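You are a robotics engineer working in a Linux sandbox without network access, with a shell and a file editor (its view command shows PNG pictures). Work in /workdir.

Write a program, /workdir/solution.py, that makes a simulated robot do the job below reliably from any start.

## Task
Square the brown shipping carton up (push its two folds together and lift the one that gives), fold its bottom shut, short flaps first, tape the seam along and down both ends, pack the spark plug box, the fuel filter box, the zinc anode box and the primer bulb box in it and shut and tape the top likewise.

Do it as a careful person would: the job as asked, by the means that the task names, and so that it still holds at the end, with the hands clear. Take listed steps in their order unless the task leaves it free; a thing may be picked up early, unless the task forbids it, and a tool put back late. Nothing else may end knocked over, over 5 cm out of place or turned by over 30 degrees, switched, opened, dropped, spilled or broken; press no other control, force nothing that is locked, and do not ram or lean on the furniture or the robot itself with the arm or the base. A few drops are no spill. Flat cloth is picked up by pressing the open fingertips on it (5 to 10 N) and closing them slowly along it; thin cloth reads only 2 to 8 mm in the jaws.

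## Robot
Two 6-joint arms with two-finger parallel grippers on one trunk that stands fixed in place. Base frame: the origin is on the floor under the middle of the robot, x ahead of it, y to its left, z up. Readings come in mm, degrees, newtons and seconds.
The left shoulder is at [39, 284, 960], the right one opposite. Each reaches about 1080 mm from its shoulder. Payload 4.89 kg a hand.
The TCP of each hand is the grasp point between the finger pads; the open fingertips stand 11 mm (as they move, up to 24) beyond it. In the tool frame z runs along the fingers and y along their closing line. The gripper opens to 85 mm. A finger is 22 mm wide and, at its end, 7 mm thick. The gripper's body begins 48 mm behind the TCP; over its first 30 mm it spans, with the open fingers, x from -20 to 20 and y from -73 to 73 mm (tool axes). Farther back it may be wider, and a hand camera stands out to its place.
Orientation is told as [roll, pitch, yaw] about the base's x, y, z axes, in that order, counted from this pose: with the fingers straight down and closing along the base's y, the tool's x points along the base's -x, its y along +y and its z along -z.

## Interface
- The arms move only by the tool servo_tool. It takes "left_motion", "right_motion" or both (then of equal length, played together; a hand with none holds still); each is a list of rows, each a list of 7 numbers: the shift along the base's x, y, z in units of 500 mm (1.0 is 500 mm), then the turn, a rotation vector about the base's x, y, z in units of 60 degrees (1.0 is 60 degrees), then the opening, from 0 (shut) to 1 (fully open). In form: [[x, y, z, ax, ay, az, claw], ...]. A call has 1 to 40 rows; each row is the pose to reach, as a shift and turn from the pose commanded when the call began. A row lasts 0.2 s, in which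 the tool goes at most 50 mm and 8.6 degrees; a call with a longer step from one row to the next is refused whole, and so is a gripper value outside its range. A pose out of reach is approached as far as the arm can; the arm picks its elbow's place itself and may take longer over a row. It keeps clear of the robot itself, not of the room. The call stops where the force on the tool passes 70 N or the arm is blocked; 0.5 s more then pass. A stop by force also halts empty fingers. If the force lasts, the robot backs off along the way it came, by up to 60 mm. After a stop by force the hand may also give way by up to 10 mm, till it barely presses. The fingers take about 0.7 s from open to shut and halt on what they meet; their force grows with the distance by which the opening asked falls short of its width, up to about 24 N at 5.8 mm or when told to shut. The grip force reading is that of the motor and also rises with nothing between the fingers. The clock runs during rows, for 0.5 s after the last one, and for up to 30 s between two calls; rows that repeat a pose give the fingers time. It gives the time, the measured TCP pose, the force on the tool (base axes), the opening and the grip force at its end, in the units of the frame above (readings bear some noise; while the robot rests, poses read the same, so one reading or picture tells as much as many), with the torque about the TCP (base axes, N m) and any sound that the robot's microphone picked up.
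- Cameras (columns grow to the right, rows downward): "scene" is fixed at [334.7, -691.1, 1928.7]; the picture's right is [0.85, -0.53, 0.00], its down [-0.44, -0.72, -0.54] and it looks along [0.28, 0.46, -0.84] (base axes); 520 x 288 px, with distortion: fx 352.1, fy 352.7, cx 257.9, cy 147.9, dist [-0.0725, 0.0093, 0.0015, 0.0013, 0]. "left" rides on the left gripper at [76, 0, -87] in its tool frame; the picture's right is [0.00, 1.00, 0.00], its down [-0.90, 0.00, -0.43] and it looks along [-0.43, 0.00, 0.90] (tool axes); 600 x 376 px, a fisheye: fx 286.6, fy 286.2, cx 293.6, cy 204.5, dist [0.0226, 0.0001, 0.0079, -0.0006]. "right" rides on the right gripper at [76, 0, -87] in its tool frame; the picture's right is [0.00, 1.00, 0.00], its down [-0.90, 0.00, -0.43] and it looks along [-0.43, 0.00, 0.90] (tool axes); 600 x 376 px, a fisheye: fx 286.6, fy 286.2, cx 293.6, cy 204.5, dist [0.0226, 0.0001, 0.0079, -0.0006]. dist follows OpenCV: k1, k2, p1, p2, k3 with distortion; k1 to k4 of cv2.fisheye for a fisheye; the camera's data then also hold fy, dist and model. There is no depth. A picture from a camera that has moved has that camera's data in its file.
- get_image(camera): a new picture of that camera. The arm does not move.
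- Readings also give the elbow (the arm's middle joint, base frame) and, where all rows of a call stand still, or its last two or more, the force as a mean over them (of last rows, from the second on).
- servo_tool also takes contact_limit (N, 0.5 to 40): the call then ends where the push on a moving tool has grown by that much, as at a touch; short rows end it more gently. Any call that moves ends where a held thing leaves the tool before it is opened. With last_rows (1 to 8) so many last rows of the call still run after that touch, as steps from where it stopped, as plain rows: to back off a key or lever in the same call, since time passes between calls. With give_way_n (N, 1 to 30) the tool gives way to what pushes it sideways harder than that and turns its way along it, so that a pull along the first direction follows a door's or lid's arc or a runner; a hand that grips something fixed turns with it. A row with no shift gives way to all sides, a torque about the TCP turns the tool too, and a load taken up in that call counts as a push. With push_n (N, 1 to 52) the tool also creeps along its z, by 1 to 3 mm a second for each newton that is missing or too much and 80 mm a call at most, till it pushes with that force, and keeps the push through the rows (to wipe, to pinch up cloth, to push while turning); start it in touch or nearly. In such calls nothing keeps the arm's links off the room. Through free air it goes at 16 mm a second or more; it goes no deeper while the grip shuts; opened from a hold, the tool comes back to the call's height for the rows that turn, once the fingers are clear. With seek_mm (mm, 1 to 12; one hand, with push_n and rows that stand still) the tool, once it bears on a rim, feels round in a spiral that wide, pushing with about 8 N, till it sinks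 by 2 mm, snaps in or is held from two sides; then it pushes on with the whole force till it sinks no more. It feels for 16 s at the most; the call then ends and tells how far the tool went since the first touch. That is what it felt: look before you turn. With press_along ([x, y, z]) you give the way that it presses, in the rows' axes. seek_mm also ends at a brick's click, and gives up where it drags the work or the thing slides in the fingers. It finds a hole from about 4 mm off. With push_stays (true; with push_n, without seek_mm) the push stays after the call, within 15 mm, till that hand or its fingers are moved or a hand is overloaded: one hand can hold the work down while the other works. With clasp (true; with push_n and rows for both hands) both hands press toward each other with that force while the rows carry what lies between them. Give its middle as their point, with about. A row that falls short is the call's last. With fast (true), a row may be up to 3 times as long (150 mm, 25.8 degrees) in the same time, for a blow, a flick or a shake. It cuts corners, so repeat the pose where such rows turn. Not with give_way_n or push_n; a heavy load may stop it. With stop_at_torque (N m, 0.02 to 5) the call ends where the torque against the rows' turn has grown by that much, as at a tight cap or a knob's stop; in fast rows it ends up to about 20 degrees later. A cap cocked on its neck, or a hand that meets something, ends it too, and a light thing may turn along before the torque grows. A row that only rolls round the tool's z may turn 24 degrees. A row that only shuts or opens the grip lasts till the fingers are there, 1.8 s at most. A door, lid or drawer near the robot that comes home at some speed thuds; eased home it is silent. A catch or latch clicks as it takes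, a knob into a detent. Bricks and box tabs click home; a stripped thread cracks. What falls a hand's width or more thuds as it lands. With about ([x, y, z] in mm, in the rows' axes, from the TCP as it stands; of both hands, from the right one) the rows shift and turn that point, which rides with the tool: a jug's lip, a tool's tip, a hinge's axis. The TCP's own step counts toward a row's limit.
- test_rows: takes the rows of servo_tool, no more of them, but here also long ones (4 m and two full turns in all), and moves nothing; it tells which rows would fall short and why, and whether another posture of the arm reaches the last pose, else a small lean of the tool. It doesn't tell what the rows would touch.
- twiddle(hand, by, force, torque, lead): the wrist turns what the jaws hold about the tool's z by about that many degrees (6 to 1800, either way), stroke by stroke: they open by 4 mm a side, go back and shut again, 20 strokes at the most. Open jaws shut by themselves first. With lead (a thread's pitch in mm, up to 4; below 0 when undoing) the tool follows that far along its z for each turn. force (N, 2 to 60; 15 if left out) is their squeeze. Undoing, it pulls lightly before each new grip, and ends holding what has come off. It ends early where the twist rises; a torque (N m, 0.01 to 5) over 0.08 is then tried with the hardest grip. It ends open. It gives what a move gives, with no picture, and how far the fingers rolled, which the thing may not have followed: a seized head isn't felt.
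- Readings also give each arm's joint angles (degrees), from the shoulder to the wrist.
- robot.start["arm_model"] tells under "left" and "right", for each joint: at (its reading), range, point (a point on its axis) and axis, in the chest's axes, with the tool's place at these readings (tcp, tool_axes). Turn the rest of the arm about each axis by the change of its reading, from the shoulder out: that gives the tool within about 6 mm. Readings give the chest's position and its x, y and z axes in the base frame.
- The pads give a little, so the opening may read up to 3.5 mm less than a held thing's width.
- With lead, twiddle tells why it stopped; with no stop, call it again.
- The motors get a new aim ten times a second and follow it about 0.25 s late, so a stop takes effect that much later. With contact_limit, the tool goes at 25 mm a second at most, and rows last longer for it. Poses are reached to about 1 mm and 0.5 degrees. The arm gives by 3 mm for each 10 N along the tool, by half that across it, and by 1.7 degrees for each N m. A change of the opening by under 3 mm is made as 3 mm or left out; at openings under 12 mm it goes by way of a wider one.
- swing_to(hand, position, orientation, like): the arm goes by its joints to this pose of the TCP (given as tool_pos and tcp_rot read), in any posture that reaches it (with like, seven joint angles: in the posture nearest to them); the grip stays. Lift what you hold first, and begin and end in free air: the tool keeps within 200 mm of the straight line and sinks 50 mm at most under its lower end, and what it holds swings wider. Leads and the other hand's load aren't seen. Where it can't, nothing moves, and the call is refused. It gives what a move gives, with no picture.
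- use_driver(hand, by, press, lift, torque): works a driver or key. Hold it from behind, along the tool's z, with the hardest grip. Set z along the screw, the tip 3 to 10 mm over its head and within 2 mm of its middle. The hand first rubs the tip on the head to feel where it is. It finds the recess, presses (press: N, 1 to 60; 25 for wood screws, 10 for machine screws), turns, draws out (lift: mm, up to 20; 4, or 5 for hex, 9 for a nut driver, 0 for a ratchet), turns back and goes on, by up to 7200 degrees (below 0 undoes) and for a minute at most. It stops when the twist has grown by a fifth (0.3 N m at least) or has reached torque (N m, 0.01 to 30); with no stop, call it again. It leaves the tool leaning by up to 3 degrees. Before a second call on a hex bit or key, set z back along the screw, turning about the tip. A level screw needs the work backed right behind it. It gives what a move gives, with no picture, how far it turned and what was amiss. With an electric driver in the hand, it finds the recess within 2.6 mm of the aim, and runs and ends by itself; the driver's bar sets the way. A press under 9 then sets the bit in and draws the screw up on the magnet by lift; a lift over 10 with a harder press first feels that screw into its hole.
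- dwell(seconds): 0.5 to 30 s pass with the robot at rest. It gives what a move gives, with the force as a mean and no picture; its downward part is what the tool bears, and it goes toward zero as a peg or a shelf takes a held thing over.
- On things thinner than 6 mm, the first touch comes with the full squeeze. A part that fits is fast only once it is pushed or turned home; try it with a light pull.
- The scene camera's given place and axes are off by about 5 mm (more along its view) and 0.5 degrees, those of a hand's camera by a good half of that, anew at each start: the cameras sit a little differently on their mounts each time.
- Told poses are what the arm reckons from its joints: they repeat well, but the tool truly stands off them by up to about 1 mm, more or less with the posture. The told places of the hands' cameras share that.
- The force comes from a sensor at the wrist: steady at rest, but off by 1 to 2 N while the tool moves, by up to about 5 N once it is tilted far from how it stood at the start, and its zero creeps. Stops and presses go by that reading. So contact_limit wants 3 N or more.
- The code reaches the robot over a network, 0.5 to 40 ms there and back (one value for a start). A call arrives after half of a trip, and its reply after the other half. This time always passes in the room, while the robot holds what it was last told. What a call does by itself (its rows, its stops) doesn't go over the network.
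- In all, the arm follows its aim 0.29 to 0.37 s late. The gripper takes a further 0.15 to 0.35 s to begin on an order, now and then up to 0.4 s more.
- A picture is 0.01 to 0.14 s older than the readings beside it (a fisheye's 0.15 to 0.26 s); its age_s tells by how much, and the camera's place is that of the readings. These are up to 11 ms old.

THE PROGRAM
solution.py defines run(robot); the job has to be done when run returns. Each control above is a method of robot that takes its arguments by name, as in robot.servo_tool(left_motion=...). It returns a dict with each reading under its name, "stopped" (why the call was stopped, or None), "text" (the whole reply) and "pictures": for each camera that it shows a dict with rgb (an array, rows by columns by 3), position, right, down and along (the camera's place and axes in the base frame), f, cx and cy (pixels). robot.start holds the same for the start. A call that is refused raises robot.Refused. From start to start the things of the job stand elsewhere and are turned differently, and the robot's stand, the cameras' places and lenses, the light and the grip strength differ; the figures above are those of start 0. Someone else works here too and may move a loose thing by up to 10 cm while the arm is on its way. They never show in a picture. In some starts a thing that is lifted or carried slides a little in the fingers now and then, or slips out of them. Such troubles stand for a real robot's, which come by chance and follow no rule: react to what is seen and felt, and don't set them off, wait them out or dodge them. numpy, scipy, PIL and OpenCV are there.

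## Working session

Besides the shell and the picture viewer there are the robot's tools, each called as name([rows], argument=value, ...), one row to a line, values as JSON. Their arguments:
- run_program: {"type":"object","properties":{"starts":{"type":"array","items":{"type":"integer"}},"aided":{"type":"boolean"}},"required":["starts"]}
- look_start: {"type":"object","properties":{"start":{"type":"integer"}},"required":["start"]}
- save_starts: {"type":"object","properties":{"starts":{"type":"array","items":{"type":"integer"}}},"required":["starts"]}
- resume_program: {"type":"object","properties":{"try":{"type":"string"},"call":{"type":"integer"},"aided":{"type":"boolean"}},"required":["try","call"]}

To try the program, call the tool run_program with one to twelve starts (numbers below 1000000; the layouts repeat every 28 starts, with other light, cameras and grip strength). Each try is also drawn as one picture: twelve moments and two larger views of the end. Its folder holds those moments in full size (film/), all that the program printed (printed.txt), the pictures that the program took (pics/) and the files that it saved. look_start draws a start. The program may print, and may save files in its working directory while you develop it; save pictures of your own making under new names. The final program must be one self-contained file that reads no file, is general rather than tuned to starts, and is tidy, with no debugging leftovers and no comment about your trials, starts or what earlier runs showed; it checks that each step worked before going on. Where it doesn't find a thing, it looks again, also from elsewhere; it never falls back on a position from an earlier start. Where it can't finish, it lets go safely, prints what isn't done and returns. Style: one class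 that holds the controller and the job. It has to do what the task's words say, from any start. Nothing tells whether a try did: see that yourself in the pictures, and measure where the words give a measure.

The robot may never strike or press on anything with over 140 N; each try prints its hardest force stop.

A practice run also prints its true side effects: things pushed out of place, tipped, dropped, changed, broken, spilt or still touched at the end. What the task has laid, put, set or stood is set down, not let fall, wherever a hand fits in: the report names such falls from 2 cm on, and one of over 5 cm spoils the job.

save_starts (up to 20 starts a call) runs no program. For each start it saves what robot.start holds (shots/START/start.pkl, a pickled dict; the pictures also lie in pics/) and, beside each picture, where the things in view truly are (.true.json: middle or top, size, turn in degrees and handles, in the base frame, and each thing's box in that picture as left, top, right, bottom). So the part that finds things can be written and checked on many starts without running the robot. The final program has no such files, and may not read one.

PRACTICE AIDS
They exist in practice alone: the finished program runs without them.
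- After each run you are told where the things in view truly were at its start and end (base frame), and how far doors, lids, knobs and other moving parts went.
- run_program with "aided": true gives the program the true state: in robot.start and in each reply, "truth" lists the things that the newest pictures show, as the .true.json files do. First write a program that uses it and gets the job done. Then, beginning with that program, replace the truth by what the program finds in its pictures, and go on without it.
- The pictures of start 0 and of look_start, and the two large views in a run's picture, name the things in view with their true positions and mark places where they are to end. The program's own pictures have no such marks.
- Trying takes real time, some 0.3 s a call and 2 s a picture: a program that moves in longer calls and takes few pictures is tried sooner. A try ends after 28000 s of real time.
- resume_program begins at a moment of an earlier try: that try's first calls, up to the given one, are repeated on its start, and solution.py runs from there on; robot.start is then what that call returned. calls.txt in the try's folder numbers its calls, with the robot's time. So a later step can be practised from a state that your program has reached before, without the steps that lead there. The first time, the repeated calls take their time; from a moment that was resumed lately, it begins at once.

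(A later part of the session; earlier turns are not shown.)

run_program(starts=[432,433,434,435,436,437,438,439,440,441,450,458])

```text
start 432: the program ran to its end; ended at 858 s after 379 calls; force stops 0; side effects: none; picture: runs/062_start432/film.png
truly, at the start (base frame, mm): spark plug box middle [721.0, 15.0, 754.0], turned 172.0 degrees; brown shipping carton inside top [807.0, -174.0, 818.0], turned -85.0 degrees; fuel filter box middle [833.0, 143.0, 760.0], turned -58.0 degrees; zinc anode box middle [829.0, 1.0, 755.0], turned -101.0 degrees; primer bulb box middle [995.0, 80.0, 761.0], turned 158.0 degrees; brown shipping carton left bottom flap middle [764.0, -143.0, 748.0], turned to 0.0 degrees (shut 90.0, open 0.0); brown shipping carton back bottom flap middle [777.0, -328.0, 751.0], turned to 0.0 degrees (shut 90.0, open 0.0); brown shipping carton front bottom flap middle [763.0, -178.0, 742.0], turned to 0.0 degrees (shut 90.0, open 0.0); brown shipping carton right bottom flap middle [785.0, -362.0, 744.0], turned to -0.0 degrees (shut 90.0, open 0.0); brown shipping carton left wall middle [848.0, -135.0, 748.0], turned to 2.0 degrees (shut 90.0, open 0.0)
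truly, at the end (base frame, mm): brown shipping carton middle [778.0, -59.0, 792.0], turned -45.0 degrees; brown shipping carton back top flap middle [698.0, -142.0, 843.0], turned to 90.0 degrees (shut 90.0, open 0.0); brown shipping carton right top flap middle [776.0, -166.0, 839.0], turned to 89.8 degrees (shut 90.0, open 0.0)
truly, parts that move: brown shipping carton left bottom flap turns from 90 (shut) to 0 (open) degrees: 0 at the start, 0 to 93.3 on the way, 89.7 at the end; brown shipping carton back bottom flap turns from 90 (shut) to 0 (open) degrees: 0 at the start, -0.2 to 90.3 on the way, 90 at the end; brown shipping carton front bottom flap turns from 90 (shut) to 0 (open) degrees: 0 at the start, -0.1 to 90.1 on the way, 90 at the end; brown shipping carton right bottom flap turns from 90 (shut) to 0 (open) degrees: -0 at the start, -0 to 93.8 on the way, 89.7 at the end; brown shipping carton left wall turns from 90 (shut) to 0 (open) degrees: 2 at the start, 2 to 135 on the way, 89.1 at the end; brown shipping carton left top flap turns from 90 (shut) to 0 (open) degrees: 0 at the start, 0 to 91 on the way, 89.8 at the end; brown shipping carton front top flap turns from 90 (shut) to 0 (open) degrees: 0 at the start, 0 to 90.3 on the way, 90.1 at the end; brown shipping carton back wall turns from 90 (shut) to 0 (open) degrees: 178 at the start, 45 to 178 on the way, 90.9 at the end
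The carton is packed and taped.

start 433: the program ran to its end; ended at 910 s after 394 calls; force stops 0; side effects: none; picture: runs/062_start433/film.png
truly, at the start (base frame, mm): brown shipping carton middle [734.0, -246.0, 742.0], turned -65.0 degrees; spark plug box middle [702.0, -21.0, 754.0], turned -59.0 degrees; brown shipping carton inside top [694.0, -265.0, 818.0], turned -65.0 degrees; fuel filter box middle [831.0, 96.0, 760.0], turned -53.0 degrees; zinc anode box middle [950.0, 33.0, 755.0], turned 73.0 degrees; primer bulb box middle [654.0, 147.0, 761.0], turned 57.0 degrees; brown shipping carton left bottom flap middle [643.0, -250.0, 748.0], turned to 0.0 degrees (shut 90.0, open 0.0); brown shipping carton front bottom flap middle [654.0, -284.0, 742.0], turned to 0.0 degrees (shut 90.0, open 0.0); brown shipping carton back bottom flap middle [717.0, -420.0, 751.0], turned to 0.0 degrees (shut 90.0, open 0.0); brown shipping carton left wall middle [720.0, -214.0, 748.0], turned to 2.0 degrees (shut 90.0, open 0.0)
truly, at the end (base frame, mm): brown shipping carton middle [779.0, -61.0, 792.0], turned -45.0 degrees; brown shipping carton back top flap middle [698.0, -143.0, 843.0], turned to 90.1 degrees (shut 90.0, open 0.0); brown shipping carton right top flap middle [777.0, -168.0, 839.0], turned to 89.8 degrees (shut 90.0, open 0.0)
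truly, parts that move: brown shipping carton left bottom flap turns from 90 (shut) to 0 (open) degrees: 0 at the start, 0 to 93 on the way, 89.7 at the end; brown shipping carton front bottom flap turns from 90 (shut) to 0 (open) degrees: 0 at the start, 0 to 90.3 on the way, 90 at the end; brown shipping carton back bottom flap turns from 90 (shut) to 0 (open) degrees: 0 at the start, 0 to 90.3 on the way, 90 at the end; brown shipping carton left wall turns from 90 (shut) to 0 (open) degrees: 2 at the start, 2 to 135 on the way, 89.7 at the end; brown shipping carton back wall turns from 90 (shut) to 0 (open) degrees: 178 at the start, 45 to 178 on the way, 90.3 at the end; brown shipping carton left top flap turns from 90 (shut) to 0 (open) degrees: 0 at the start, 0 to 90 on the way, 89.8 at the end; brown shipping carton front top flap turns from 90 (shut) to 0 (open) degrees: 0 at the start, 0 to 90.3 on the way, 90.1 at the end; brown shipping carton back top flap turns from 90 (shut) to 0 (open) degrees: 0 at the start, -1.8 to 90.3 on the way, 90.1 at the end
Trouble while trying to shut and tape the bottom: stopped in row 17 (right hand): the held thing left the tool; the commanded pose is now the measured one
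Trouble while trying to shut and tape the top: stopped in row 6 (right hand): the held thing left the tool; the commanded pose is now the measured one
The carton is packed and taped.

start 434: the program ran to its end; ended at 868 s after 381 calls; force stops 0; side effects: none; picture: runs/062_start434/film.png
truly, at the start (base frame, mm): brown shipping carton middle [747.0, -220.0, 742.0], turned -80.0 degrees; spark plug box middle [707.0, -7.0, 754.0], turned 90.0 degrees; brown shipping carton inside top [703.0, -228.0, 818.0], turned -80.0 degrees; fuel filter box middle [880.0, 154.0, 760.0], turned 121.0 degrees; zinc anode box middle [739.0, 198.0, 755.0], turned -43.0 degrees; primer bulb box middle [869.0, 12.0, 761.0], turned 12.0 degrees; brown shipping carton left bottom flap middle [657.0, -201.0, 748.0], turned to 0.0 degrees (shut 90.0, open 0.0); brown shipping carton front bottom flap middle [660.0, -236.0, 742.0], turned to 0.0 degrees (shut 90.0, open 0.0); brown shipping carton back bottom flap middle [686.0, -383.0, 751.0], turned to 0.0 degrees (shut 90.0, open 0.0); brown shipping carton left wall middle [741.0, -186.0, 748.0], turned to 2.0 degrees (shut 90.0, open 0.0); brown shipping carton back wall middle [774.0, -368.0, 751.0], turned to 178.0 degrees (shut 90.0, open 0.0); brown shipping carton left top flap middle [824.0, -171.0, 748.0], turned to 0.0 degrees (shut 90.0, open 0.0)
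truly, at the end (base frame, mm): brown shipping carton middle [777.0, -58.0, 792.0], turned -46.0 degrees; brown shipping carton back top flap middle [696.0, -141.0, 843.0], turned to 90.0 degrees (shut 90.0, open 0.0); brown shipping carton right top flap middle [774.0, -166.0, 839.0], turned to 89.8 degrees (shut 90.0, open 0.0)
truly, parts that move: brown shipping carton left bottom flap turns from 90 (shut) to 0 (open) degrees: 0 at the start, 0 to 92.8 on the way, 89.7 at the end; brown shipping carton front bottom flap turns from 90 (shut) to 0 (open) degrees: 0 at the start, 0 to 90.3 on the way, 90 at the end; brown shipping carton back bottom flap turns from 90 (shut) to 0 (open) degrees: 0 at the start, -0.4 to 90.3 on the way, 90 at the end; brown shipping carton left wall turns from 90 (shut) to 0 (open) degrees: 2 at the start, 2 to 135 on the way, 88.6 at the end; brown shipping carton back wall turns from 90 (shut) to 0 (open) degrees: 178 at the start, 45 to 178 on the way, 91.4 at the end; brown shipping carton left top flap turns from 90 (shut) to 0 (open) degrees: 0 at the start, 0 to 90 on the way, 89.8 at the end; brown shipping carton front top flap turns from 90 (shut) to 0 (open) degrees: 0 at the start, -0.2 to 90.3 on the way, 90.1 at the end; brown shipping carton back top flap turns from 90 (shut) to 0 (open) degrees: 0 at the start, -2.3 to 90.3 on the way, 90 at the end
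Trouble while trying to pack the zinc anode box: stopped in row 10 (left hand): the held thing left the tool; the commanded pose is now the measured one
The carton is packed and taped.

start 435: the program ran to its end; ended at 857 s after 359 calls; force stops 0; side effects: none; picture: runs/062_start435/film.png
truly, at the start (base frame, mm): brown shipping carton middle [825.0, -95.0, 742.0], turned -90.0 degrees; spark plug box middle [670.0, 137.0, 754.0], turned -101.0 degrees; brown shipping carton inside top [780.0, -95.0, 818.0], turned -90.0 degrees; fuel filter box middle [805.0, 282.0, 760.0], turned 24.0 degrees; zinc anode box middle [763.0, 166.0, 755.0], turned 162.0 degrees; primer bulb box middle [932.0, 124.0, 761.0], turned -7.0 degrees; brown shipping carton back bottom flap middle [736.0, -245.0, 751.0], turned to 0.0 degrees (shut 90.0, open 0.0); brown shipping carton front bottom flap middle [736.0, -95.0, 742.0], turned to 0.0 degrees (shut 90.0, open 0.0); brown shipping carton back wall middle [825.0, -245.0, 751.0], turned to 178.0 degrees (shut 90.0, open 0.0); brown shipping carton left bottom flap middle [740.0, -60.0, 748.0], turned to 0.0 degrees (shut 90.0, open 0.0); brown shipping carton left wall middle [825.0, -60.0, 748.0], turned to 2.0 degrees (shut 90.0, open 0.0); brown shipping carton back top flap middle [914.0, -245.0, 751.0], turned to 0.0 degrees (shut 90.0, open 0.0); brown shipping carton front top flap middle [914.0, -95.0, 742.0], turned to 0.0 degrees (shut 90.0, open 0.0); brown shipping carton left top flap middle [910.0, -60.0, 748.0], turned to 0.0 degrees (shut 90.0, open 0.0); red tape gun middle [844.0, -506.0, 769.0], turned 10.0 degrees
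truly, at the end (base frame, mm): brown shipping carton middle [778.0, -60.0, 792.0], turned -45.0 degrees; brown shipping carton back top flap middle [698.0, -142.0, 843.0], turned to 89.8 degrees (shut 90.0, open 0.0); brown shipping carton right top flap middle [776.0, -167.0, 839.0], turned to 89.7 degrees (shut 90.0, open 0.0)
truly, parts that move: brown shipping carton back bottom flap turns from 90 (shut) to 0 (open) degrees: 0 at the start, -0.1 to 90.3 on the way, 90 at the end; brown shipping carton front bottom flap turns from 90 (shut) to 0 (open) degrees: 0 at the start, 0 to 90.2 on the way, 90 at the end; brown shipping carton back wall turns from 90 (shut) to 0 (open) degrees: 178 at the start, 45 to 178 on the way, 90.9 at the end; brown shipping carton left bottom flap turns from 90 (shut) to 0 (open) degrees: 0 at the start, 0 to 93.7 on the way, 89.7 at the end; brown shipping carton left wall turns from 90 (shut) to 0 (open) degrees: 2 at the start, 2 to 135 on the way, 89.1 at the end; brown shipping carton back top flap turns from 90 (shut) to 0 (open) degrees: 0 at the start, -2.1 to 90.1 on the way, 89.8 at the end; brown shipping carton front top flap turns from 90 (shut) to 0 (open) degrees: 0 at the start, 0 to 90.3 on the way, 90 at the end; brown shipping carton left top flap turns from 90 (shut) to 0 (open) degrees: 0 at the start, 0 to 92.6 on the way, 89.7 at the end
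The carton is packed and taped.

start 436: the program ran to its end; ended at 744 s after 325 calls; force stops 0; side effects: none; picture: runs/062_start436/film.png
truly, at the start (base frame, mm): brown shipping carton middle [810.0, -209.0, 742.0], turned -65.0 degrees; spark plug box middle [850.0, 27.0, 754.0], turned -81.0 degrees; brown shipping carton inside top [770.0, -228.0, 818.0], turned -65.0 degrees; fuel filter box middle [938.0, 127.0, 760.0], turned 119.0 degrees; zinc anode box middle [718.0, 159.0, 755.0], turned 52.0 degrees; primer bulb box middle [684.0, -7.0, 761.0], turned 56.0 degrees; brown shipping carton left bottom flap middle [718.0, -213.0, 748.0], turned to 0.0 degrees (shut 90.0, open 0.0); brown shipping carton front bottom flap middle [730.0, -247.0, 742.0], turned to 0.0 degrees (shut 90.0, open 0.0); brown shipping carton back bottom flap middle [794.0, -382.0, 751.0], turned to 0.0 degrees (shut 90.0, open 0.0); brown shipping carton left wall middle [795.0, -177.0, 748.0], turned to 2.0 degrees (shut 90.0, open 0.0); brown shipping carton back wall middle [874.0, -344.0, 751.0], turned to 178.0 degrees (shut 90.0, open 0.0)
truly, at the end (base frame, mm): brown shipping carton middle [724.0, -353.0, 792.0], turned -105.0 degrees; spark plug box middle [661.0, -284.0, 761.0], turned 76.0 degrees; brown shipping carton inside top [649.0, -334.0, 748.0], turned -105.0 degrees; fuel filter box middle [725.0, -168.0, 760.0], turned 91.0 degrees; zinc anode box middle [713.0, 210.0, 755.0], turned 180.0 degrees; primer bulb box middle [832.0, 164.0, 761.0], turned 90.0 degrees; brown shipping carton right top flap middle [621.0, -442.0, 877.0], turned to 1.3 degrees (shut 90.0, open 0.0); brown shipping carton back top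 flap middle [575.0, -316.0, 881.0], turned to 0.7 degrees (shut 90.0, open 0.0); brown shipping carton front top flap middle [724.0, -353.0, 881.0], turned to 0.2 degrees (shut 90.0, open 0.0); brown shipping carton left top flap middle [677.0, -227.0, 877.0], turned to 1.5 degrees (shut 90.0, open 0.0); brown shipping carton right wall middle [621.0, -443.0, 793.0], turned to 89.2 degrees (shut 90.0, open 0.0); brown shipping carton back wall middle [575.0, -316.0, 793.0], turned to 90.8 degrees (shut 90.0, open 0.0); brown shipping carton left wall middle [677.0, -226.0, 793.0], turned to 89.2 degrees (shut 90.0, open 0.0); brown shipping carton right bottom flap middle [630.0, -406.0, 746.0], turned to 89.7 degrees (shut 90.0, open 0.0); brown shipping carton back bottom flap middle [611.0, -326.0, 742.0], turned to 89.9 degrees (shut 90.0, open 0.0); brown shipping carton front bottom flap middle [687.0, -344.0, 742.0], turned to 89.9 degrees (shut 90.0, open 0.0)
truly, parts that move: brown shipping carton left bottom flap turns from 90 (shut) to 0 (open) degrees: 0 at the start, 0 to 93.6 on the way, 89.7 at the end; brown shipping carton front bottom flap turns from 90 (shut) to 0 (open) degrees: 0 at the start, 0 to 90.3 on the way, 89.9 at the end; brown shipping carton back bottom flap turns from 90 (shut) to 0 (open) degrees: 0 at the start, 0 to 90.3 on the way, 89.9 at the end; brown shipping carton left wall turns from 90 (shut) to 0 (open) degrees: 2 at the start, 2 to 135 on the way, 89.2 at the end; brown shipping carton back wall turns from 90 (shut) to 0 (open) degrees: 178 at the start, 45 to 178 on the way, 90.8 at the end; brown shipping carton left top flap turns from 90 (shut) to 0 (open) degrees: 0 at the start, 0 to 4.3 on the way, 1.5 at the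 end; brown shipping carton front top flap turns from 90 (shut) to 0 (open) degrees: 0 at the start, -0.2 to 1.6 on the way, 0.2 at the end; brown shipping carton back top flap turns from 90 (shut) to 0 (open) degrees: 0 at the start, -1.7 to 0.9 on the way, 0.7 at the end
Trouble while trying to pack the zinc anode box: a hand can't get there
Trouble while trying to pack the zinc anode box: a hand can't get there
Trouble while trying to pack the zinc anode box: a hand can't get there
Trouble while trying to pack the zinc anode box: a hand can't get there
Not done: pack the zinc anode box, pack the primer bulb box, turn the packed carton, shut and tape the top, clear the hands

start 437: the program ran to its end; ended at 877 s after 368 calls; force stops 0; side effects: none; picture: runs/062_start437/film.png
truly, at the start (base frame, mm): brown shipping carton middle [762.0, -69.0, 742.0], turned -84.0 degrees; spark plug box middle [705.0, 222.0, 754.0], turned 43.0 degrees; brown shipping carton inside top [718.0, -73.0, 818.0], turned -84.0 degrees; fuel filter box middle [877.0, 264.0, 760.0], turned 112.0 degrees; zinc anode box middle [843.0, 94.0, 755.0], turned 9.0 degrees; primer bulb box middle [976.0, 29.0, 761.0], turned -114.0 degrees; brown shipping carton back bottom flap middle [689.0, -227.0, 751.0], turned to 0.0 degrees (shut 90.0, open 0.0); brown shipping carton front bottom flap middle [674.0, -77.0, 742.0], turned to 0.0 degrees (shut 90.0, open 0.0); brown shipping carton left bottom flap middle [674.0, -42.0, 748.0], turned to 0.0 degrees (shut 90.0, open 0.0); brown shipping carton back wall middle [777.0, -218.0, 751.0], turned to 178.0 degrees (shut 90.0, open 0.0); brown shipping carton left wall middle [759.0, -34.0, 748.0],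 turned to 2.0 degrees (shut 90.0, open 0.0); brown shipping carton back top flap middle [866.0, -209.0, 751.0], turned to 0.0 degrees (shut 90.0, open 0.0); brown shipping carton front top flap middle [851.0, -60.0, 742.0], turned to 0.0 degrees (shut 90.0, open 0.0); brown shipping carton left top flap middle [843.0, -25.0, 748.0], turned to 0.0 degrees (shut 90.0, open 0.0)
truly, at the end (base frame, mm): brown shipping carton middle [779.0, -61.0, 792.0], turned -46.0 degrees; brown shipping carton back top flap middle [698.0, -143.0, 843.0], turned to 89.7 degrees (shut 90.0, open 0.0); brown shipping carton right top flap middle [775.0, -169.0, 839.0], turned to 89.7 degrees (shut 90.0, open 0.0)
truly, parts that move: brown shipping carton back bottom flap turns from 90 (shut) to 0 (open) degrees: 0 at the start, -0.4 to 90.3 on the way, 90 at the end; brown shipping carton front bottom flap turns from 90 (shut) to 0 (open) degrees: 0 at the start, 0 to 90.2 on the way, 90 at the end; brown shipping carton left bottom flap turns from 90 (shut) to 0 (open) degrees: 0 at the start, 0 to 93.1 on the way, 89.7 at the end; brown shipping carton back wall turns from 90 (shut) to 0 (open) degrees: 178 at the start, 45 to 178 on the way, 91.1 at the end; brown shipping carton left wall turns from 90 (shut) to 0 (open) degrees: 2 at the start, 2 to 135 on the way, 88.9 at the end; brown shipping carton back top flap turns from 90 (shut) to 0 (open) degrees: 0 at the start, -0.9 to 90.1 on the way, 89.7 at the end; brown shipping carton front top flap turns from 90 (shut) to 0 (open) degrees: 0 at the start, -0.1 to 90.3 on the way, 90 at the end; brown shipping carton left top flap turns from 90 (shut) to 0 (open) degrees: 0 at the start, 0 to 90.3 on the way, 89.7 at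 the end
The carton is packed and taped.

start 438: the program ran to its end; ended at 830 s after 360 calls; force stops 0; side effects: none; picture: runs/062_start438/film.png
truly, at the start (base frame, mm): brown shipping carton middle [847.0, -188.0, 742.0], turned -85.0 degrees; spark plug box middle [713.0, -44.0, 754.0], turned -87.0 degrees; brown shipping carton inside top [802.0, -191.0, 818.0], turned -85.0 degrees; fuel filter box middle [826.0, 312.0, 760.0], turned 26.0 degrees; zinc anode box middle [817.0, 152.0, 755.0], turned 30.0 degrees; primer bulb box middle [869.0, 35.0, 761.0], turned -142.0 degrees; brown shipping carton back bottom flap middle [771.0, -345.0, 751.0], turned to 0.0 degrees (shut 90.0, open 0.0); brown shipping carton right bottom flap middle [778.0, -379.0, 744.0], turned to -0.0 degrees (shut 90.0, open 0.0); brown shipping carton front bottom flap middle [758.0, -195.0, 742.0], turned to 0.0 degrees (shut 90.0, open 0.0); brown shipping carton back wall middle [860.0, -337.0, 751.0], turned to 178.0 degrees (shut 90.0, open 0.0); brown shipping carton left bottom flap middle [759.0, -160.0, 748.0], turned to 0.0 degrees (shut 90.0, open 0.0); brown shipping carton left wall middle [844.0, -153.0, 748.0], turned to 2.0 degrees (shut 90.0, open 0.0); brown shipping carton back top flap middle [948.0, -329.0, 751.0], turned to 0.0 degrees (shut 90.0, open 0.0)
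truly, at the end (base frame, mm): brown shipping carton middle [808.0, -57.0, 792.0], turned -46.0 degrees; brown shipping carton back top flap middle [727.0, -140.0, 843.0], turned to 89.7 degrees (shut 90.0, open 0.0)
truly, parts that move: brown shipping carton back bottom flap turns from 90 (shut) to 0 (open) degrees: 0 at the start, -0.2 to 90.3 on the way, 90 at the end; brown shipping carton right bottom flap turns from 90 (shut) to 0 (open) degrees: -0 at the start, -0 to 93.2 on the way, 89.7 at the end; brown shipping carton front bottom flap turns from 90 (shut) to 0 (open) degrees: 0 at the start, -0.1 to 90.3 on the way, 90 at the end; brown shipping carton back wall turns from 90 (shut) to 0 (open) degrees: 178 at the start, 45 to 178 on the way, 91.1 at the end; brown shipping carton left bottom flap turns from 90 (shut) to 0 (open) degrees: 0 at the start, 0 to 92.9 on the way, 89.7 at the end; brown shipping carton left wall turns from 90 (shut) to 0 (open) degrees: 2 at the start, 2 to 135 on the way, 88.9 at the end; brown shipping carton back top flap turns from 90 (shut) to 0 (open) degrees: 0 at the start, -1.9 to 90 on the way, 89.7 at the end; brown shipping carton left top flap turns from 90 (shut) to 0 (open) degrees: 0 at the start, 0 to 90 on the way, 89.7 at the end
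The carton is packed and taped.

start 439: the program ran to its end; ended at 841 s after 357 calls; force stops 0; side effects: none; picture: runs/062_start439/film.png
truly, at the start (base frame, mm): brown shipping carton middle [726.0, -182.0, 742.0], turned -93.0 degrees; spark plug box middle [713.0, 103.0, 754.0], turned -32.0 degrees; brown shipping carton inside top [681.0, -180.0, 818.0], turned -93.0 degrees; fuel filter box middle [685.0, 259.0, 760.0], turned 172.0 degrees; zinc anode box middle [789.0, 223.0, 755.0], turned 17.0 degrees; primer bulb box middle [861.0, 38.0, 761.0], turned -10.0 degrees; brown shipping carton back bottom flap middle [630.0, -328.0, 751.0], turned to 0.0 degrees (shut 90.0, open 0.0); brown shipping carton back wall middle [719.0, -332.0, 751.0], turned to 178.0 degrees (shut 90.0, open 0.0); brown shipping carton back top flap middle [808.0, -336.0, 751.0], turned to 0.0 degrees (shut 90.0, open 0.0); brown shipping carton front bottom flap middle [637.0, -178.0, 742.0], turned to 0.0 degrees (shut 90.0, open 0.0); brown shipping carton left bottom flap middle [643.0, -143.0, 748.0], turned to 0.0 degrees (shut 90.0, open 0.0); brown shipping carton left wall middle [728.0, -147.0, 748.0], turned to 2.0 degrees (shut 90.0, open 0.0); red tape gun middle [760.0, -583.0, 769.0], turned 11.0 degrees; brown shipping carton front top flap middle [815.0, -186.0, 742.0], turned to 0.0 degrees (shut 90.0, open 0.0); brown shipping carton left top flap middle [812.0, -151.0, 748.0], turned to 0.0 degrees (shut 90.0, open 0.0)
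truly, at the end (base frame, mm): brown shipping carton middle [777.0, -59.0, 792.0], turned -45.0 degrees; brown shipping carton back top flap middle [697.0, -142.0, 843.0], turned to 89.7 degrees (shut 90.0, open 0.0); brown shipping carton right top flap middle [776.0, -166.0, 839.0], turned to 89.7 degrees (shut 90.0, open 0.0)
truly, parts that move: brown shipping carton back bottom flap turns from 90 (shut) to 0 (open) degrees: 0 at the start, 0 to 90.3 on the way, 90 at the end; brown shipping carton back wall turns from 90 (shut) to 0 (open) degrees: 178 at the start, 45 to 178 on the way, 90.5 at the end; brown shipping carton back top flap turns from 90 (shut) to 0 (open) degrees: 0 at the start, -2 to 90.1 on the way, 89.7 at the end; brown shipping carton front bottom flap turns from 90 (shut) to 0 (open) degrees: 0 at the start, 0 to 90.1 on the way, 90 at the end; brown shipping carton left bottom flap turns from 90 (shut) to 0 (open) degrees: 0 at the start, 0 to 92.9 on the way, 89.7 at the end; brown shipping carton left wall turns from 90 (shut) to 0 (open) degrees: 2 at the start, 2 to 135 on the way, 89.5 at the end; brown shipping carton front top flap turns from 90 (shut) to 0 (open) degrees: 0 at the start, -0.2 to 90.3 on the way, 90 at the end; brown shipping carton left top flap turns from 90 (shut) to 0 (open) degrees: 0 at the start, 0 to 90 on the way, 89.7 at the end
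The carton is packed and taped.

start 440: the program ran to its end; ended at 848 s after 374 calls; force stops 0; side effects: none; picture: runs/062_start440/film.png
truly, at the start (base frame, mm): brown shipping carton middle [775.0, -45.0, 742.0], turned -90.0 degrees; spark plug box middle [653.0, 298.0, 754.0], turned 78.0 degrees; brown shipping carton inside top [730.0, -45.0, 818.0], turned -90.0 degrees; fuel filter box middle [782.0, 233.0, 760.0], turned -82.0 degrees; zinc anode box middle [946.0, 152.0, 755.0], turned -36.0 degrees; primer bulb box middle [643.0, 135.0, 761.0], turned 31.0 degrees; brown shipping carton back bottom flap middle [686.0, -195.0, 751.0], turned to 0.0 degrees (shut 90.0, open 0.0); brown shipping carton back wall middle [775.0, -195.0, 751.0], turned to 178.0 degrees (shut 90.0, open 0.0); brown shipping carton front bottom flap middle [686.0, -45.0, 742.0], turned to 0.0 degrees (shut 90.0, open 0.0); brown shipping carton back top flap middle [864.0, -195.0, 751.0], turned to 0.0 degrees (shut 90.0, open 0.0); brown shipping carton left bottom flap middle [690.0, -10.0, 748.0], turned to 0.0 degrees (shut 90.0, open 0.0); red tape gun middle [794.0, -456.0, 769.0], turned 10.0 degrees; brown shipping carton left wall middle [775.0, -10.0, 748.0], turned to 2.0 degrees (shut 90.0, open 0.0); brown shipping carton front top flap middle [864.0, -45.0, 742.0], turned to 0.0 degrees (shut 90.0, open 0.0)
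truly, at the end (base frame, mm): brown shipping carton middle [779.0, -61.0, 792.0], turned -45.0 degrees; brown shipping carton back top flap middle [698.0, -144.0, 843.0], turned to 90.0 degrees (shut 90.0, open 0.0); brown shipping carton right top flap middle [776.0, -169.0, 839.0], turned to 89.8 degrees (shut 90.0, open 0.0)
truly, parts that move: brown shipping carton back bottom flap turns from 90 (shut) to 0 (open) degrees: 0 at the start, -0.3 to 90.3 on the way, 90 at the end; brown shipping carton back wall turns from 90 (shut) to 0 (open) degrees: 178 at the start, 45 to 178 on the way, 91 at the end; brown shipping carton front bottom flap turns from 90 (shut) to 0 (open) degrees: 0 at the start, 0 to 90.3 on the way, 90 at the end; brown shipping carton back top flap turns from 90 (shut) to 0 (open) degrees: 0 at the start, -1.8 to 90.3 on the way, 90 at the end; brown shipping carton left bottom flap turns from 90 (shut) to 0 (open) degrees: 0 at the start, 0 to 93.8 on the way, 89.7 at the end; brown shipping carton left wall turns from 90 (shut) to 0 (open) degrees: 2 at the start, 2 to 135 on the way, 89 at the end; brown shipping carton front top flap turns from 90 (shut) to 0 (open) degrees: 0 at the start, 0 to 90.3 on the way, 90.1 at the end; brown shipping carton left top flap turns from 90 (shut) to 0 (open) degrees: 0 at the start, 0 to 92 on the way, 89.8 at the end
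The carton is packed and taped.

start 441: the program ran to its end; ended at 865 s after 372 calls; force stops 0; side effects: none; picture: runs/062_start441/film.png
truly, at the start (base frame, mm): brown shipping carton middle [818.0, -153.0, 742.0], turned -87.0 degrees; spark plug box middle [758.0, 38.0, 754.0], turned 30.0 degrees; brown shipping carton inside top [774.0, -155.0, 818.0], turned -87.0 degrees; fuel filter box middle [778.0, 239.0, 760.0], turned -159.0 degrees; zinc anode box middle [887.0, 34.0, 755.0], turned -101.0 degrees; primer bulb box middle [986.0, 220.0, 761.0], turned 133.0 degrees; brown shipping carton back bottom flap middle [737.0, -307.0, 751.0], turned to 0.0 degrees (shut 90.0, open 0.0); brown shipping carton back wall middle [825.0, -302.0, 751.0], turned to 178.0 degrees (shut 90.0, open 0.0); brown shipping carton front bottom flap middle [730.0, -157.0, 742.0], turned to 0.0 degrees (shut 90.0, open 0.0); brown shipping carton left bottom flap middle [732.0, -122.0, 748.0], turned to 0.0 degrees (shut 90.0, open 0.0); brown shipping carton left wall middle [817.0, -118.0, 748.0], turned to 2.0 degrees (shut 90.0, open 0.0); brown shipping carton back top flap middle [914.0, -298.0, 751.0], turned to 0.0 degrees (shut 90.0, open 0.0); brown shipping carton front top flap middle [907.0, -149.0, 742.0], turned to 0.0 degrees (shut 90.0, open 0.0); brown shipping carton left top flap middle [901.0, -114.0, 748.0], turned to 0.0 degrees (shut 90.0, open 0.0); red tape gun middle [964.0, -481.0, 769.0], turned 28.0 degrees
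truly, at the end (base frame, mm): brown shipping carton middle [813.0, -57.0, 792.0], turned -46.0 degrees; brown shipping carton back top flap middle [733.0, -140.0, 843.0], turned to 89.8 degrees (shut 90.0, open 0.0)
truly, parts that move: brown shipping carton back bottom flap turns from 90 (shut) to 0 (open) degrees: 0 at the start, -0.3 to 90.3 on the way, 90 at the end; brown shipping carton back wall turns from 90 (shut) to 0 (open) degrees: 178 at the start, 45 to 178 on the way, 91.3 at the end; brown shipping carton front bottom flap turns from 90 (shut) to 0 (open) degrees: 0 at the start, -0.1 to 90.3 on the way, 90 at the end; brown shipping carton left bottom flap turns from 90 (shut) to 0 (open) degrees: 0 at the start, 0 to 93.1 on the way, 89.7 at the end; brown shipping carton left wall turns from 90 (shut) to 0 (open) degrees: 2 at the start, 2 to 135 on the way, 88.7 at the end; brown shipping carton back top flap turns from 90 (shut) to 0 (open) degrees: 0 at the start, -1.2 to 90.1 on the way, 89.8 at the end; brown shipping carton front top flap turns from 90 (shut) to 0 (open) degrees: 0 at the start, 0 to 90.3 on the way, 90 at the end; brown shipping carton left top flap turns from 90 (shut) to 0 (open) degrees: 0 at the start, 0 to 90 on the way, 89.7 at the end
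The carton is packed and taped.

start 450: the program ran to its end; ended at 830 s after 351 calls; force stops 0; side effects: none; picture: runs/062_start450/film.png
truly, at the start (base frame, mm): brown shipping carton middle [740.0, -147.0, 742.0], turned -67.0 degrees; spark plug box middle [799.0, 163.0, 754.0], turned -113.0 degrees; brown shipping carton inside top [699.0, -165.0, 818.0], turned -67.0 degrees; fuel filter box middle [762.0, 292.0, 760.0], turned -69.0 degrees; zinc anode box middle [849.0, 45.0, 755.0], turned -157.0 degrees; primer bulb box middle [923.0, 169.0, 761.0], turned 35.0 degrees; brown shipping carton back bottom flap middle [718.0, -320.0, 751.0], turned to 0.0 degrees (shut 90.0, open 0.0); brown shipping carton back wall middle [799.0, -285.0, 751.0], turned to 178.0 degrees (shut 90.0, open 0.0); brown shipping carton front bottom flap middle [659.0, -182.0, 742.0], turned to 0.0 degrees (shut 90.0, open 0.0); brown shipping carton left bottom flap middle [648.0, -149.0, 748.0], turned to 0.0 degrees (shut 90.0, open 0.0); brown shipping carton back top flap middle [881.0, -250.0, 751.0], turned to 0.0 degrees (shut 90.0, open 0.0); brown shipping carton left wall middle [726.0, -115.0, 748.0], turned to 2.0 degrees (shut 90.0, open 0.0); brown shipping carton front top flap middle [822.0, -112.0, 742.0], turned to 0.0 degrees (shut 90.0, open 0.0); red tape gun middle [841.0, -593.0, 769.0], turned 6.0 degrees; brown shipping carton left top flap middle [804.0, -81.0, 748.0], turned to 0.0 degrees (shut 90.0, open 0.0)
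truly, at the end (base frame, mm): brown shipping carton middle [779.0, -60.0, 792.0], turned -46.0 degrees; brown shipping carton back top flap middle [698.0, -143.0, 843.0], turned to 89.9 degrees (shut 90.0, open 0.0); brown shipping carton right top flap middle [776.0, -168.0, 839.0], turned to 89.7 degrees (shut 90.0, open 0.0)
truly, parts that move: brown shipping carton back bottom flap turns from 90 (shut) to 0 (open) degrees: 0 at the start, -0.2 to 90.3 on the way, 90 at the end; brown shipping carton back wall turns from 90 (shut) to 0 (open) degrees: 178 at the start, 45 to 178 on the way, 90.9 at the end; brown shipping carton front bottom flap turns from 90 (shut) to 0 (open) degrees: 0 at the start, 0 to 90.3 on the way, 90 at the end; brown shipping carton left bottom flap turns from 90 (shut) to 0 (open) degrees: 0 at the start, 0 to 93.1 on the way, 89.7 at the end; brown shipping carton back top flap turns from 90 (shut) to 0 (open) degrees: 0 at the start, -1.5 to 90.2 on the way, 89.9 at the end; brown shipping carton left wall turns from 90 (shut) to 0 (open) degrees: 2 at the start, 2 to 135 on the way, 89.1 at the end; brown shipping carton front top flap turns from 90 (shut) to 0 (open) degrees: 0 at the start, -0.2 to 90.3 on the way, 90 at the end; brown shipping carton left top flap turns from 90 (shut) to 0 (open) degrees: 0 at the start, 0 to 91.7 on the way, 89.7 at the end
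The carton is packed and taped.

start 458: the program ran to its end; ended at 834 s after 351 calls; force stops 0; side effects: none; picture: runs/062_start458/film.png
truly, at the start (base frame, mm): spark plug box middle [669.0, 348.0, 754.0], turned 60.0 degrees; brown shipping carton inside top [811.0, -50.0, 818.0], turned -120.0 degrees; fuel filter box middle [749.0, 105.0, 760.0], turned -161.0 degrees; zinc anode box middle [732.0, 202.0, 755.0], turned 119.0 degrees; primer bulb box middle [904.0, 153.0, 761.0], turned -60.0 degrees; brown shipping carton right bottom flap middle [682.0, -189.0, 744.0], turned to -0.0 degrees (shut 90.0, open 0.0); brown shipping carton back bottom flap middle [697.0, -157.0, 751.0], turned to 0.0 degrees (shut 90.0, open 0.0); brown shipping carton back wall middle [773.0, -202.0, 751.0], turned to 178.0 degrees (shut 90.0, open 0.0); brown shipping carton front bottom flap middle [772.0, -28.0, 742.0], turned to 0.0 degrees (shut 90.0, open 0.0); brown shipping carton left bottom flap middle [793.0, 1.0, 748.0], turned to 0.0 degrees (shut 90.0, open 0.0); brown shipping carton back top flap middle [850.0, -247.0, 751.0], turned to 0.0 degrees (shut 90.0, open 0.0); brown shipping carton left wall middle [867.0, -42.0, 748.0], turned to 2.0 degrees (shut 90.0, open 0.0)
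truly, at the end (base frame, mm): brown shipping carton middle [780.0, -60.0, 792.0], turned -45.0 degrees; brown shipping carton back top flap middle [698.0, -142.0, 843.0], turned to 89.8 degrees (shut 90.0, open 0.0); brown shipping carton right top flap middle [777.0, -167.0, 839.0], turned to 89.7 degrees (shut 90.0, open 0.0)
truly, parts that move: brown shipping carton right bottom flap turns from 90 (shut) to 0 (open) degrees: -0 at the start, -0 to 93.3 on the way, 89.7 at the end; brown shipping carton back bottom flap turns from 90 (shut) to 0 (open) degrees: 0 at the start, 0 to 90.3 on the way, 90 at the end; brown shipping carton back wall turns from 90 (shut) to 0 (open) degrees: 178 at the start, 45 to 178 on the way, 90.4 at the end; brown shipping carton front bottom flap turns from 90 (shut) to 0 (open) degrees: 0 at the start, -0.1 to 90.1 on the way, 90 at the end; brown shipping carton left bottom flap turns from 90 (shut) to 0 (open) degrees: 0 at the start, 0 to 93 on the way, 89.7 at the end; brown shipping carton back top flap turns from 90 (shut) to 0 (open) degrees: 0 at the start, -1.1 to 90.1 on the way, 89.8 at the end; brown shipping carton left wall turns from 90 (shut) to 0 (open) degrees: 2 at the start, 2 to 135 on the way, 89.6 at the end; brown shipping carton left top flap turns from 90 (shut) to 0 (open) degrees: 0 at the start, 0 to 92.4 on the way, 89.7 at the end
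The carton is packed and taped.
```

```bash
cd /workdir && sed -n 150,330p runs/062_start436/calls.txt | cut -c1-150 | head -150; ls runs/062_start436/pics | tail -50 | tr '\n' ' '
```

```text
150 334.3 s get_image
151 337.0 s servo_tool
152 338.2 s servo_tool
153 339.7 s servo_tool
154 340.5 s servo_tool
155 344.1 s servo_tool
156 345.6 s servo_tool
157 346.6 s servo_tool
158 347.6 s servo_tool
159 348.6 s servo_tool
160 350.9 s servo_tool
161 352.1 s servo_tool
162 354.4 s servo_tool
163 356.6 s servo_tool
164 359.2 s servo_tool
165 360.4 s servo_tool
166 361.6 s servo_tool
167 362.9 s servo_tool
168 365.3 s servo_tool
169 366.5 s servo_tool
170 367.8 s servo_tool
171 369.0 s servo_tool
172 370.2 s servo_tool
173 371.4 s servo_tool
174 373.5 s servo_tool
175 378.1 s servo_tool
176 381.1 s servo_tool
177 388.9 s servo_tool
178 391.1 s servo_tool
179 396.5 s servo_tool
180 397.4 s servo_tool
181 399.0 s servo_tool
182 401.1 s servo_tool
183 410.6 s servo_tool
184 412.2 s servo_tool
185 412.2 s get_image
186 412.3 s get_image
187 417.1 s servo_tool
188 417.1 s get_image
189 422.4 s servo_tool
190 429.9 s servo_tool
191 432.8 s servo_tool
192 435.8 s servo_tool
193 437.6 s servo_tool
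194 440.8 s servo_tool
195 445.0 s servo_tool
196 445.0 s get_image
197 449.6 s servo_tool
198 457.1 s servo_tool
199 459.1 s servo_tool
200 464.4 s servo_tool
201 466.0 s servo_tool
202 469.1 s servo_tool
203 472.9 s servo_tool
204 472.9 s get_image
205 477.6 s servo_tool
206 485.1 s servo_tool
207 487.1 s servo_tool
208 492.5 s servo_tool
209 494.1 s servo_tool
210 497.2 s servo_tool
211 501.0 s servo_tool
212 501.0 s get_image
213 503.7 s servo_tool
214 506.7 s servo_tool
215 506.7 s get_image
216 507.9 s servo_tool
217 510.9 s servo_tool
218 512.8 s servo_tool
219 514.2 s servo_tool
220 517.9 s servo_tool
221 525.8 s servo_tool
222 527.7 s servo_tool
223 529.4 s servo_tool
224 531.4 s servo_tool
225 532.8 s servo_tool
226 536.4 s servo_tool
227 536.4 s get_image
228 539.0 s servo_tool
229 542.4 s servo_tool
230 542.4 s get_image
231 543.6 s servo_tool
232 546.9 s servo_tool
233 548.5 s servo_tool
234 549.9 s servo_tool
235 553.4 s servo_tool
236 560.7 s servo_tool
237 561.5 s servo_tool
238 562.9 s servo_tool
239 564.5 s servo_tool
240 566.5 s servo_tool
241 568.6 s servo_tool
242 572.2 s servo_tool
243 572.2 s get_image
244 574.6 s servo_tool
245 574.6 s get_image
246 577.5 s servo_tool
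247 577.5 s get_image
248 579.9 s servo_tool
249 583.8 s servo_tool
250 583.8 s get_image
251 585.0 s servo_tool
252 588.0 s servo_tool
253 589.8 s servo_tool
254 591.3 s servo_tool
255 594.9 s servo_tool
256 596.2 s servo_tool
257 598.0 s servo_tool
258 599.4 s servo_tool
259 600.4 s servo_tool
260 604.7 s servo_tool
261 610.3 s servo_tool
262 612.9 s servo_tool
263 614.9 s servo_tool
264 616.0 s servo_tool
265 619.2 s servo_tool
266 620.8 s servo_tool
267 620.8 s get_image
268 622.6 s servo_tool
269 625.6 s servo_tool
270 625.6 s get_image
271 626.8 s servo_tool
272 629.8 s servo_tool
273 631.6 s servo_tool
274 633.1 s servo_tool
275 636.7 s servo_tool
276 637.9 s servo_tool
277 639.8 s servo_tool
278 641.2 s servo_tool
279 642.2 s servo_tool
280 646.5 s servo_tool
281 652.1 s servo_tool
282 654.2 s servo_tool
283 656.1 s servo_tool
284 657.1 s servo_tool
285 660.3 s servo_tool
286 662.0 s servo_tool
287 662.0 s get_image
288 663.7 s servo_tool
289 666.8 s servo_tool
290 666.8 s get_image
291 668.0 s servo_tool
292 671.0 s servo_tool
293 673.5 s servo_tool
294 674.9 s servo_tool
295 678.8 s servo_tool
296 680.1 s servo_tool
297 681.9 s servo_tool
298 683.3 s servo_tool
299 684.4 s servo_tool
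155_right.json 155_right.png 158_right.json 158_right.png 171_left.json 171_left.png 180_left.json 180_left.png 183_left.json 183_left.png 185_left.json 185_left.png 224_left.json 224_left.png 225_right.json 225_right.png 227_right.json 227_right.png 236_right.json 236_right.png 245_right.json 245_right.png 254_right.json 254_right.png 257_left.json 257_left.png 270_right.json 270_right.png 274_left.json 274_left.png 288_right.json 288_right.png 290_right.json 290_right.png 292_right.json 292_right.png 295_left.json 295_left.png 313_right.json 313_right.png 316_left.json 316_left.png 334_right.json 334_right.png 338_left.json 338_left.png 356_right.json 356_right.png 359_left.json 359_left.png 
```

View /workdir/runs/062_start436/film.png

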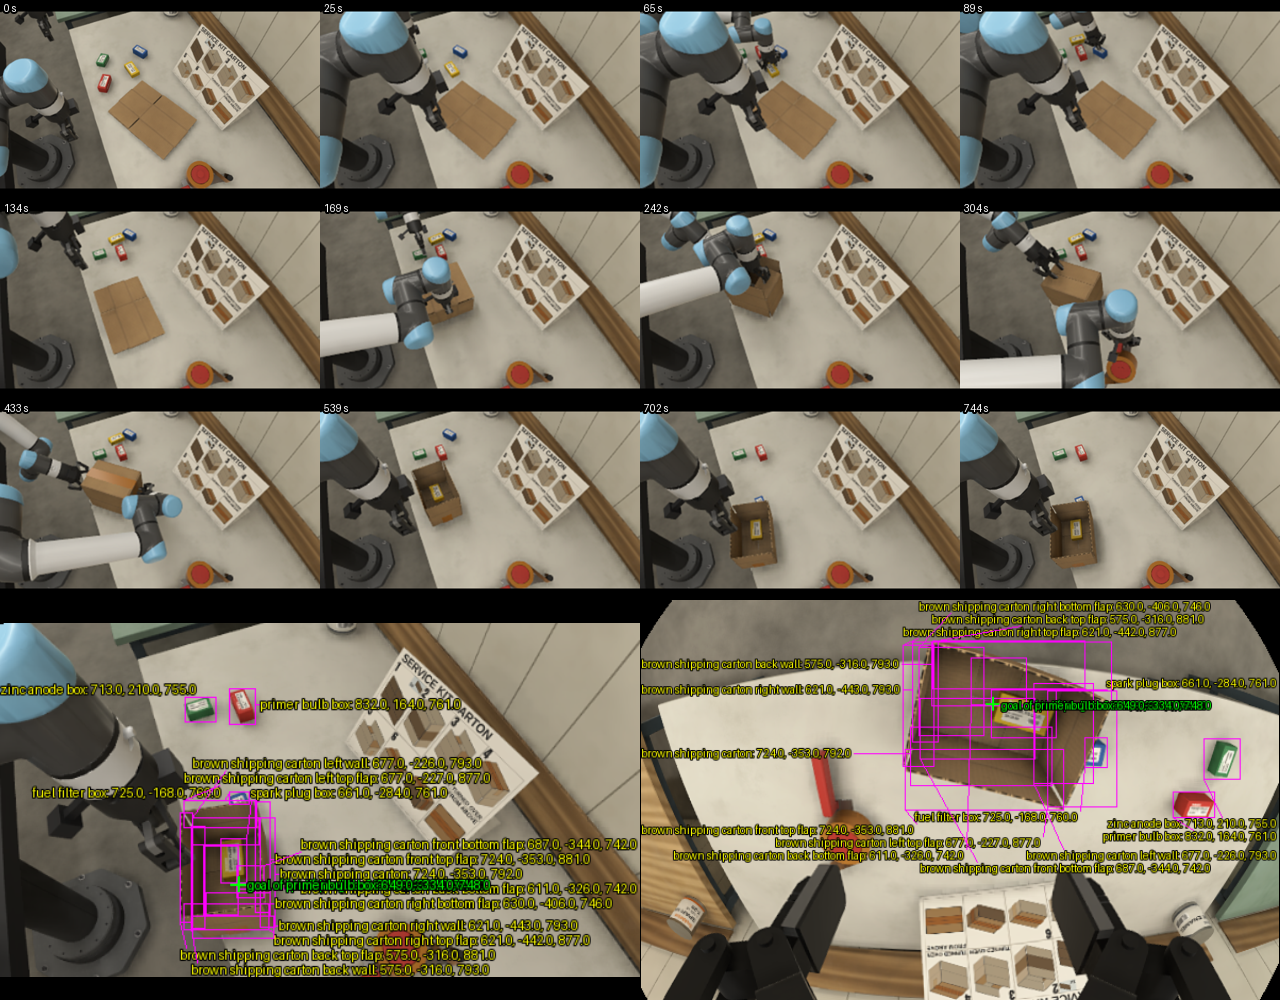

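```bash
cd /workdir && cat probe.py; cp probe.py solution.py
```

```text
def run(robot):
    o = robot.start
    for h in ('left','right'): print(h, o[h+'_tool_pos'], o[h+'_tcp_rot'], o[h+'_ft_force'], o[h+'_moment'], o[h+'_elbow'])
    seen = {}
    for c in ('left','right','scene'):
        t = robot.get_image(camera=c)['truth']; t = t['things'] if isinstance(t, dict) else t
        seen.update({x['name']: x for x in t})
    print([(n, x.get('centre'), x.get('yaw'), x.get('tilt')) for n, x in seen.items() if 'flap' not in n and 'wall' not in n])
```

resume_program(try="062_start436", call=235, aided=true)

```text
start 436: the program ran to its end; ended at 553 s after 3 calls; force stops 0; side effects: kit filter is still touched; picture: runs/063_start436/film.png
truly, at the start (base frame, mm): brown shipping carton middle [810.0, -209.0, 742.0], turned -65.0 degrees; spark plug box middle [850.0, 27.0, 754.0], turned -81.0 degrees; brown shipping carton inside top [770.0, -228.0, 818.0], turned -65.0 degrees; fuel filter box middle [938.0, 127.0, 760.0], turned 119.0 degrees; zinc anode box middle [718.0, 159.0, 755.0], turned 52.0 degrees; primer bulb box middle [684.0, -7.0, 761.0], turned 56.0 degrees; brown shipping carton left bottom flap middle [718.0, -213.0, 748.0], turned to 0.0 degrees (shut 90.0, open 0.0); brown shipping carton front bottom flap middle [730.0, -247.0, 742.0], turned to 0.0 degrees (shut 90.0, open 0.0); brown shipping carton back bottom flap middle [794.0, -382.0, 751.0], turned to 0.0 degrees (shut 90.0, open 0.0); brown shipping carton left wall middle [795.0, -177.0, 748.0], turned to 2.0 degrees (shut 90.0, open 0.0); brown shipping carton back wall middle [874.0, -344.0, 751.0], turned to 178.0 degrees (shut 90.0, open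 0.0)
truly, at the end (base frame, mm): brown shipping carton middle [735.0, -295.0, 793.0], turned -98.0 degrees; spark plug box middle [665.0, -236.0, 761.0], turned 83.0 degrees; brown shipping carton inside top [659.0, -285.0, 748.0], turned -98.0 degrees; fuel filter box middle [725.0, -143.0, 928.0], turned 91.0 degrees; zinc anode box middle [713.0, 210.0, 755.0], turned 180.0 degrees; primer bulb box middle [832.0, 164.0, 761.0], turned 90.0 degrees; brown shipping carton left top flap middle [673.0, -178.0, 877.0], turned to 4.3 degrees (shut 90.0, open 0.0); brown shipping carton front top flap middle [735.0, -295.0, 881.0], turned to 0.2 degrees (shut 90.0, open 0.0); brown shipping carton left wall middle [673.0, -175.0, 793.0], turned to 89.2 degrees (shut 90.0, open 0.0); brown shipping carton back top flap middle [583.0, -277.0, 881.0], turned to 0.7 degrees (shut 90.0, open 0.0); brown shipping carton left bottom flap middle [669.0, -213.0, 746.0], turned to 89.7 degrees (shut 90.0, open 0.0); brown shipping carton back wall middle [582.0, -277.0, 792.0], turned to 90.8 degrees (shut 90.0, open 0.0); brown shipping carton front bottom flap middle [697.0, -290.0, 742.0], turned to 90.0 degrees (shut 90.0, open 0.0); brown shipping carton right top flap middle [644.0, -396.0, 877.0], turned to 1.4 degrees (shut 90.0, open 0.0); brown shipping carton back bottom flap middle [620.0, -282.0, 742.0], turned to 89.9 degrees (shut 90.0, open 0.0); brown shipping carton right bottom flap middle [649.0, -359.0, 746.0], turned to 89.7 degrees (shut 90.0, open 0.0)
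truly, parts that move: brown shipping carton left bottom flap turns from 90 (shut) to 0 (open) degrees: 0 at the start, 0 to 93.6 on the way, 89.7 at the end; brown shipping carton front bottom flap turns from 90 (shut) to 0 (open) degrees: 0 at the start, 0 to 90.3 on the way, 90 at the end; brown shipping carton back bottom flap turns from 90 (shut) to 0 (open) degrees: 0 at the start, 0 to 90.3 on the way, 89.9 at the end; brown shipping carton left wall turns from 90 (shut) to 0 (open) degrees: 2 at the start, 2 to 135 on the way, 89.2 at the end; brown shipping carton back wall turns from 90 (shut) to 0 (open) degrees: 178 at the start, 45 to 178 on the way, 90.8 at the end; brown shipping carton left top flap turns from 90 (shut) to 0 (open) degrees: 0 at the start, 0 to 4.3 on the way, 4.3 at the end; brown shipping carton front top flap turns from 90 (shut) to 0 (open) degrees: 0 at the start, -0.2 to 2.9 on the way, 0.2 at the end; brown shipping carton back top flap turns from 90 (shut) to 0 (open) degrees: 0 at the start, -1.7 to 0.9 on the way, 0.7 at the end
left [724.8, -134.6, 969.9] [-0.2, 0.0, -88.9] [-0.3, 0.1, -0.1] [0.04, -0.07, -0.01] [370.0, 226.0, 1177.1]
right [626.9, -400.3, 1184.5] [0.0, -8.0, 0.0] [1.0, -0.1, 0.9] [0.03, 0.15, 0.03] [87.1, -419.1, 1383.9]
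[('brown shipping carton', [735.0, -295.0, 793.0], -98.0, 90), ('spark plug box', [665.0, -236.0, 761.0], 83.0, 0), ('brown shipping carton inside', None, -98.0, None), ('fuel filter box', [725.0, -143.0, 928.0], 91.0, 36), ('zinc anode box', [713.0, 210.0, 755.0], 180.0, 0), ('primer bulb box', [832.0, 164.0, 761.0], 90.0, 0)]
```

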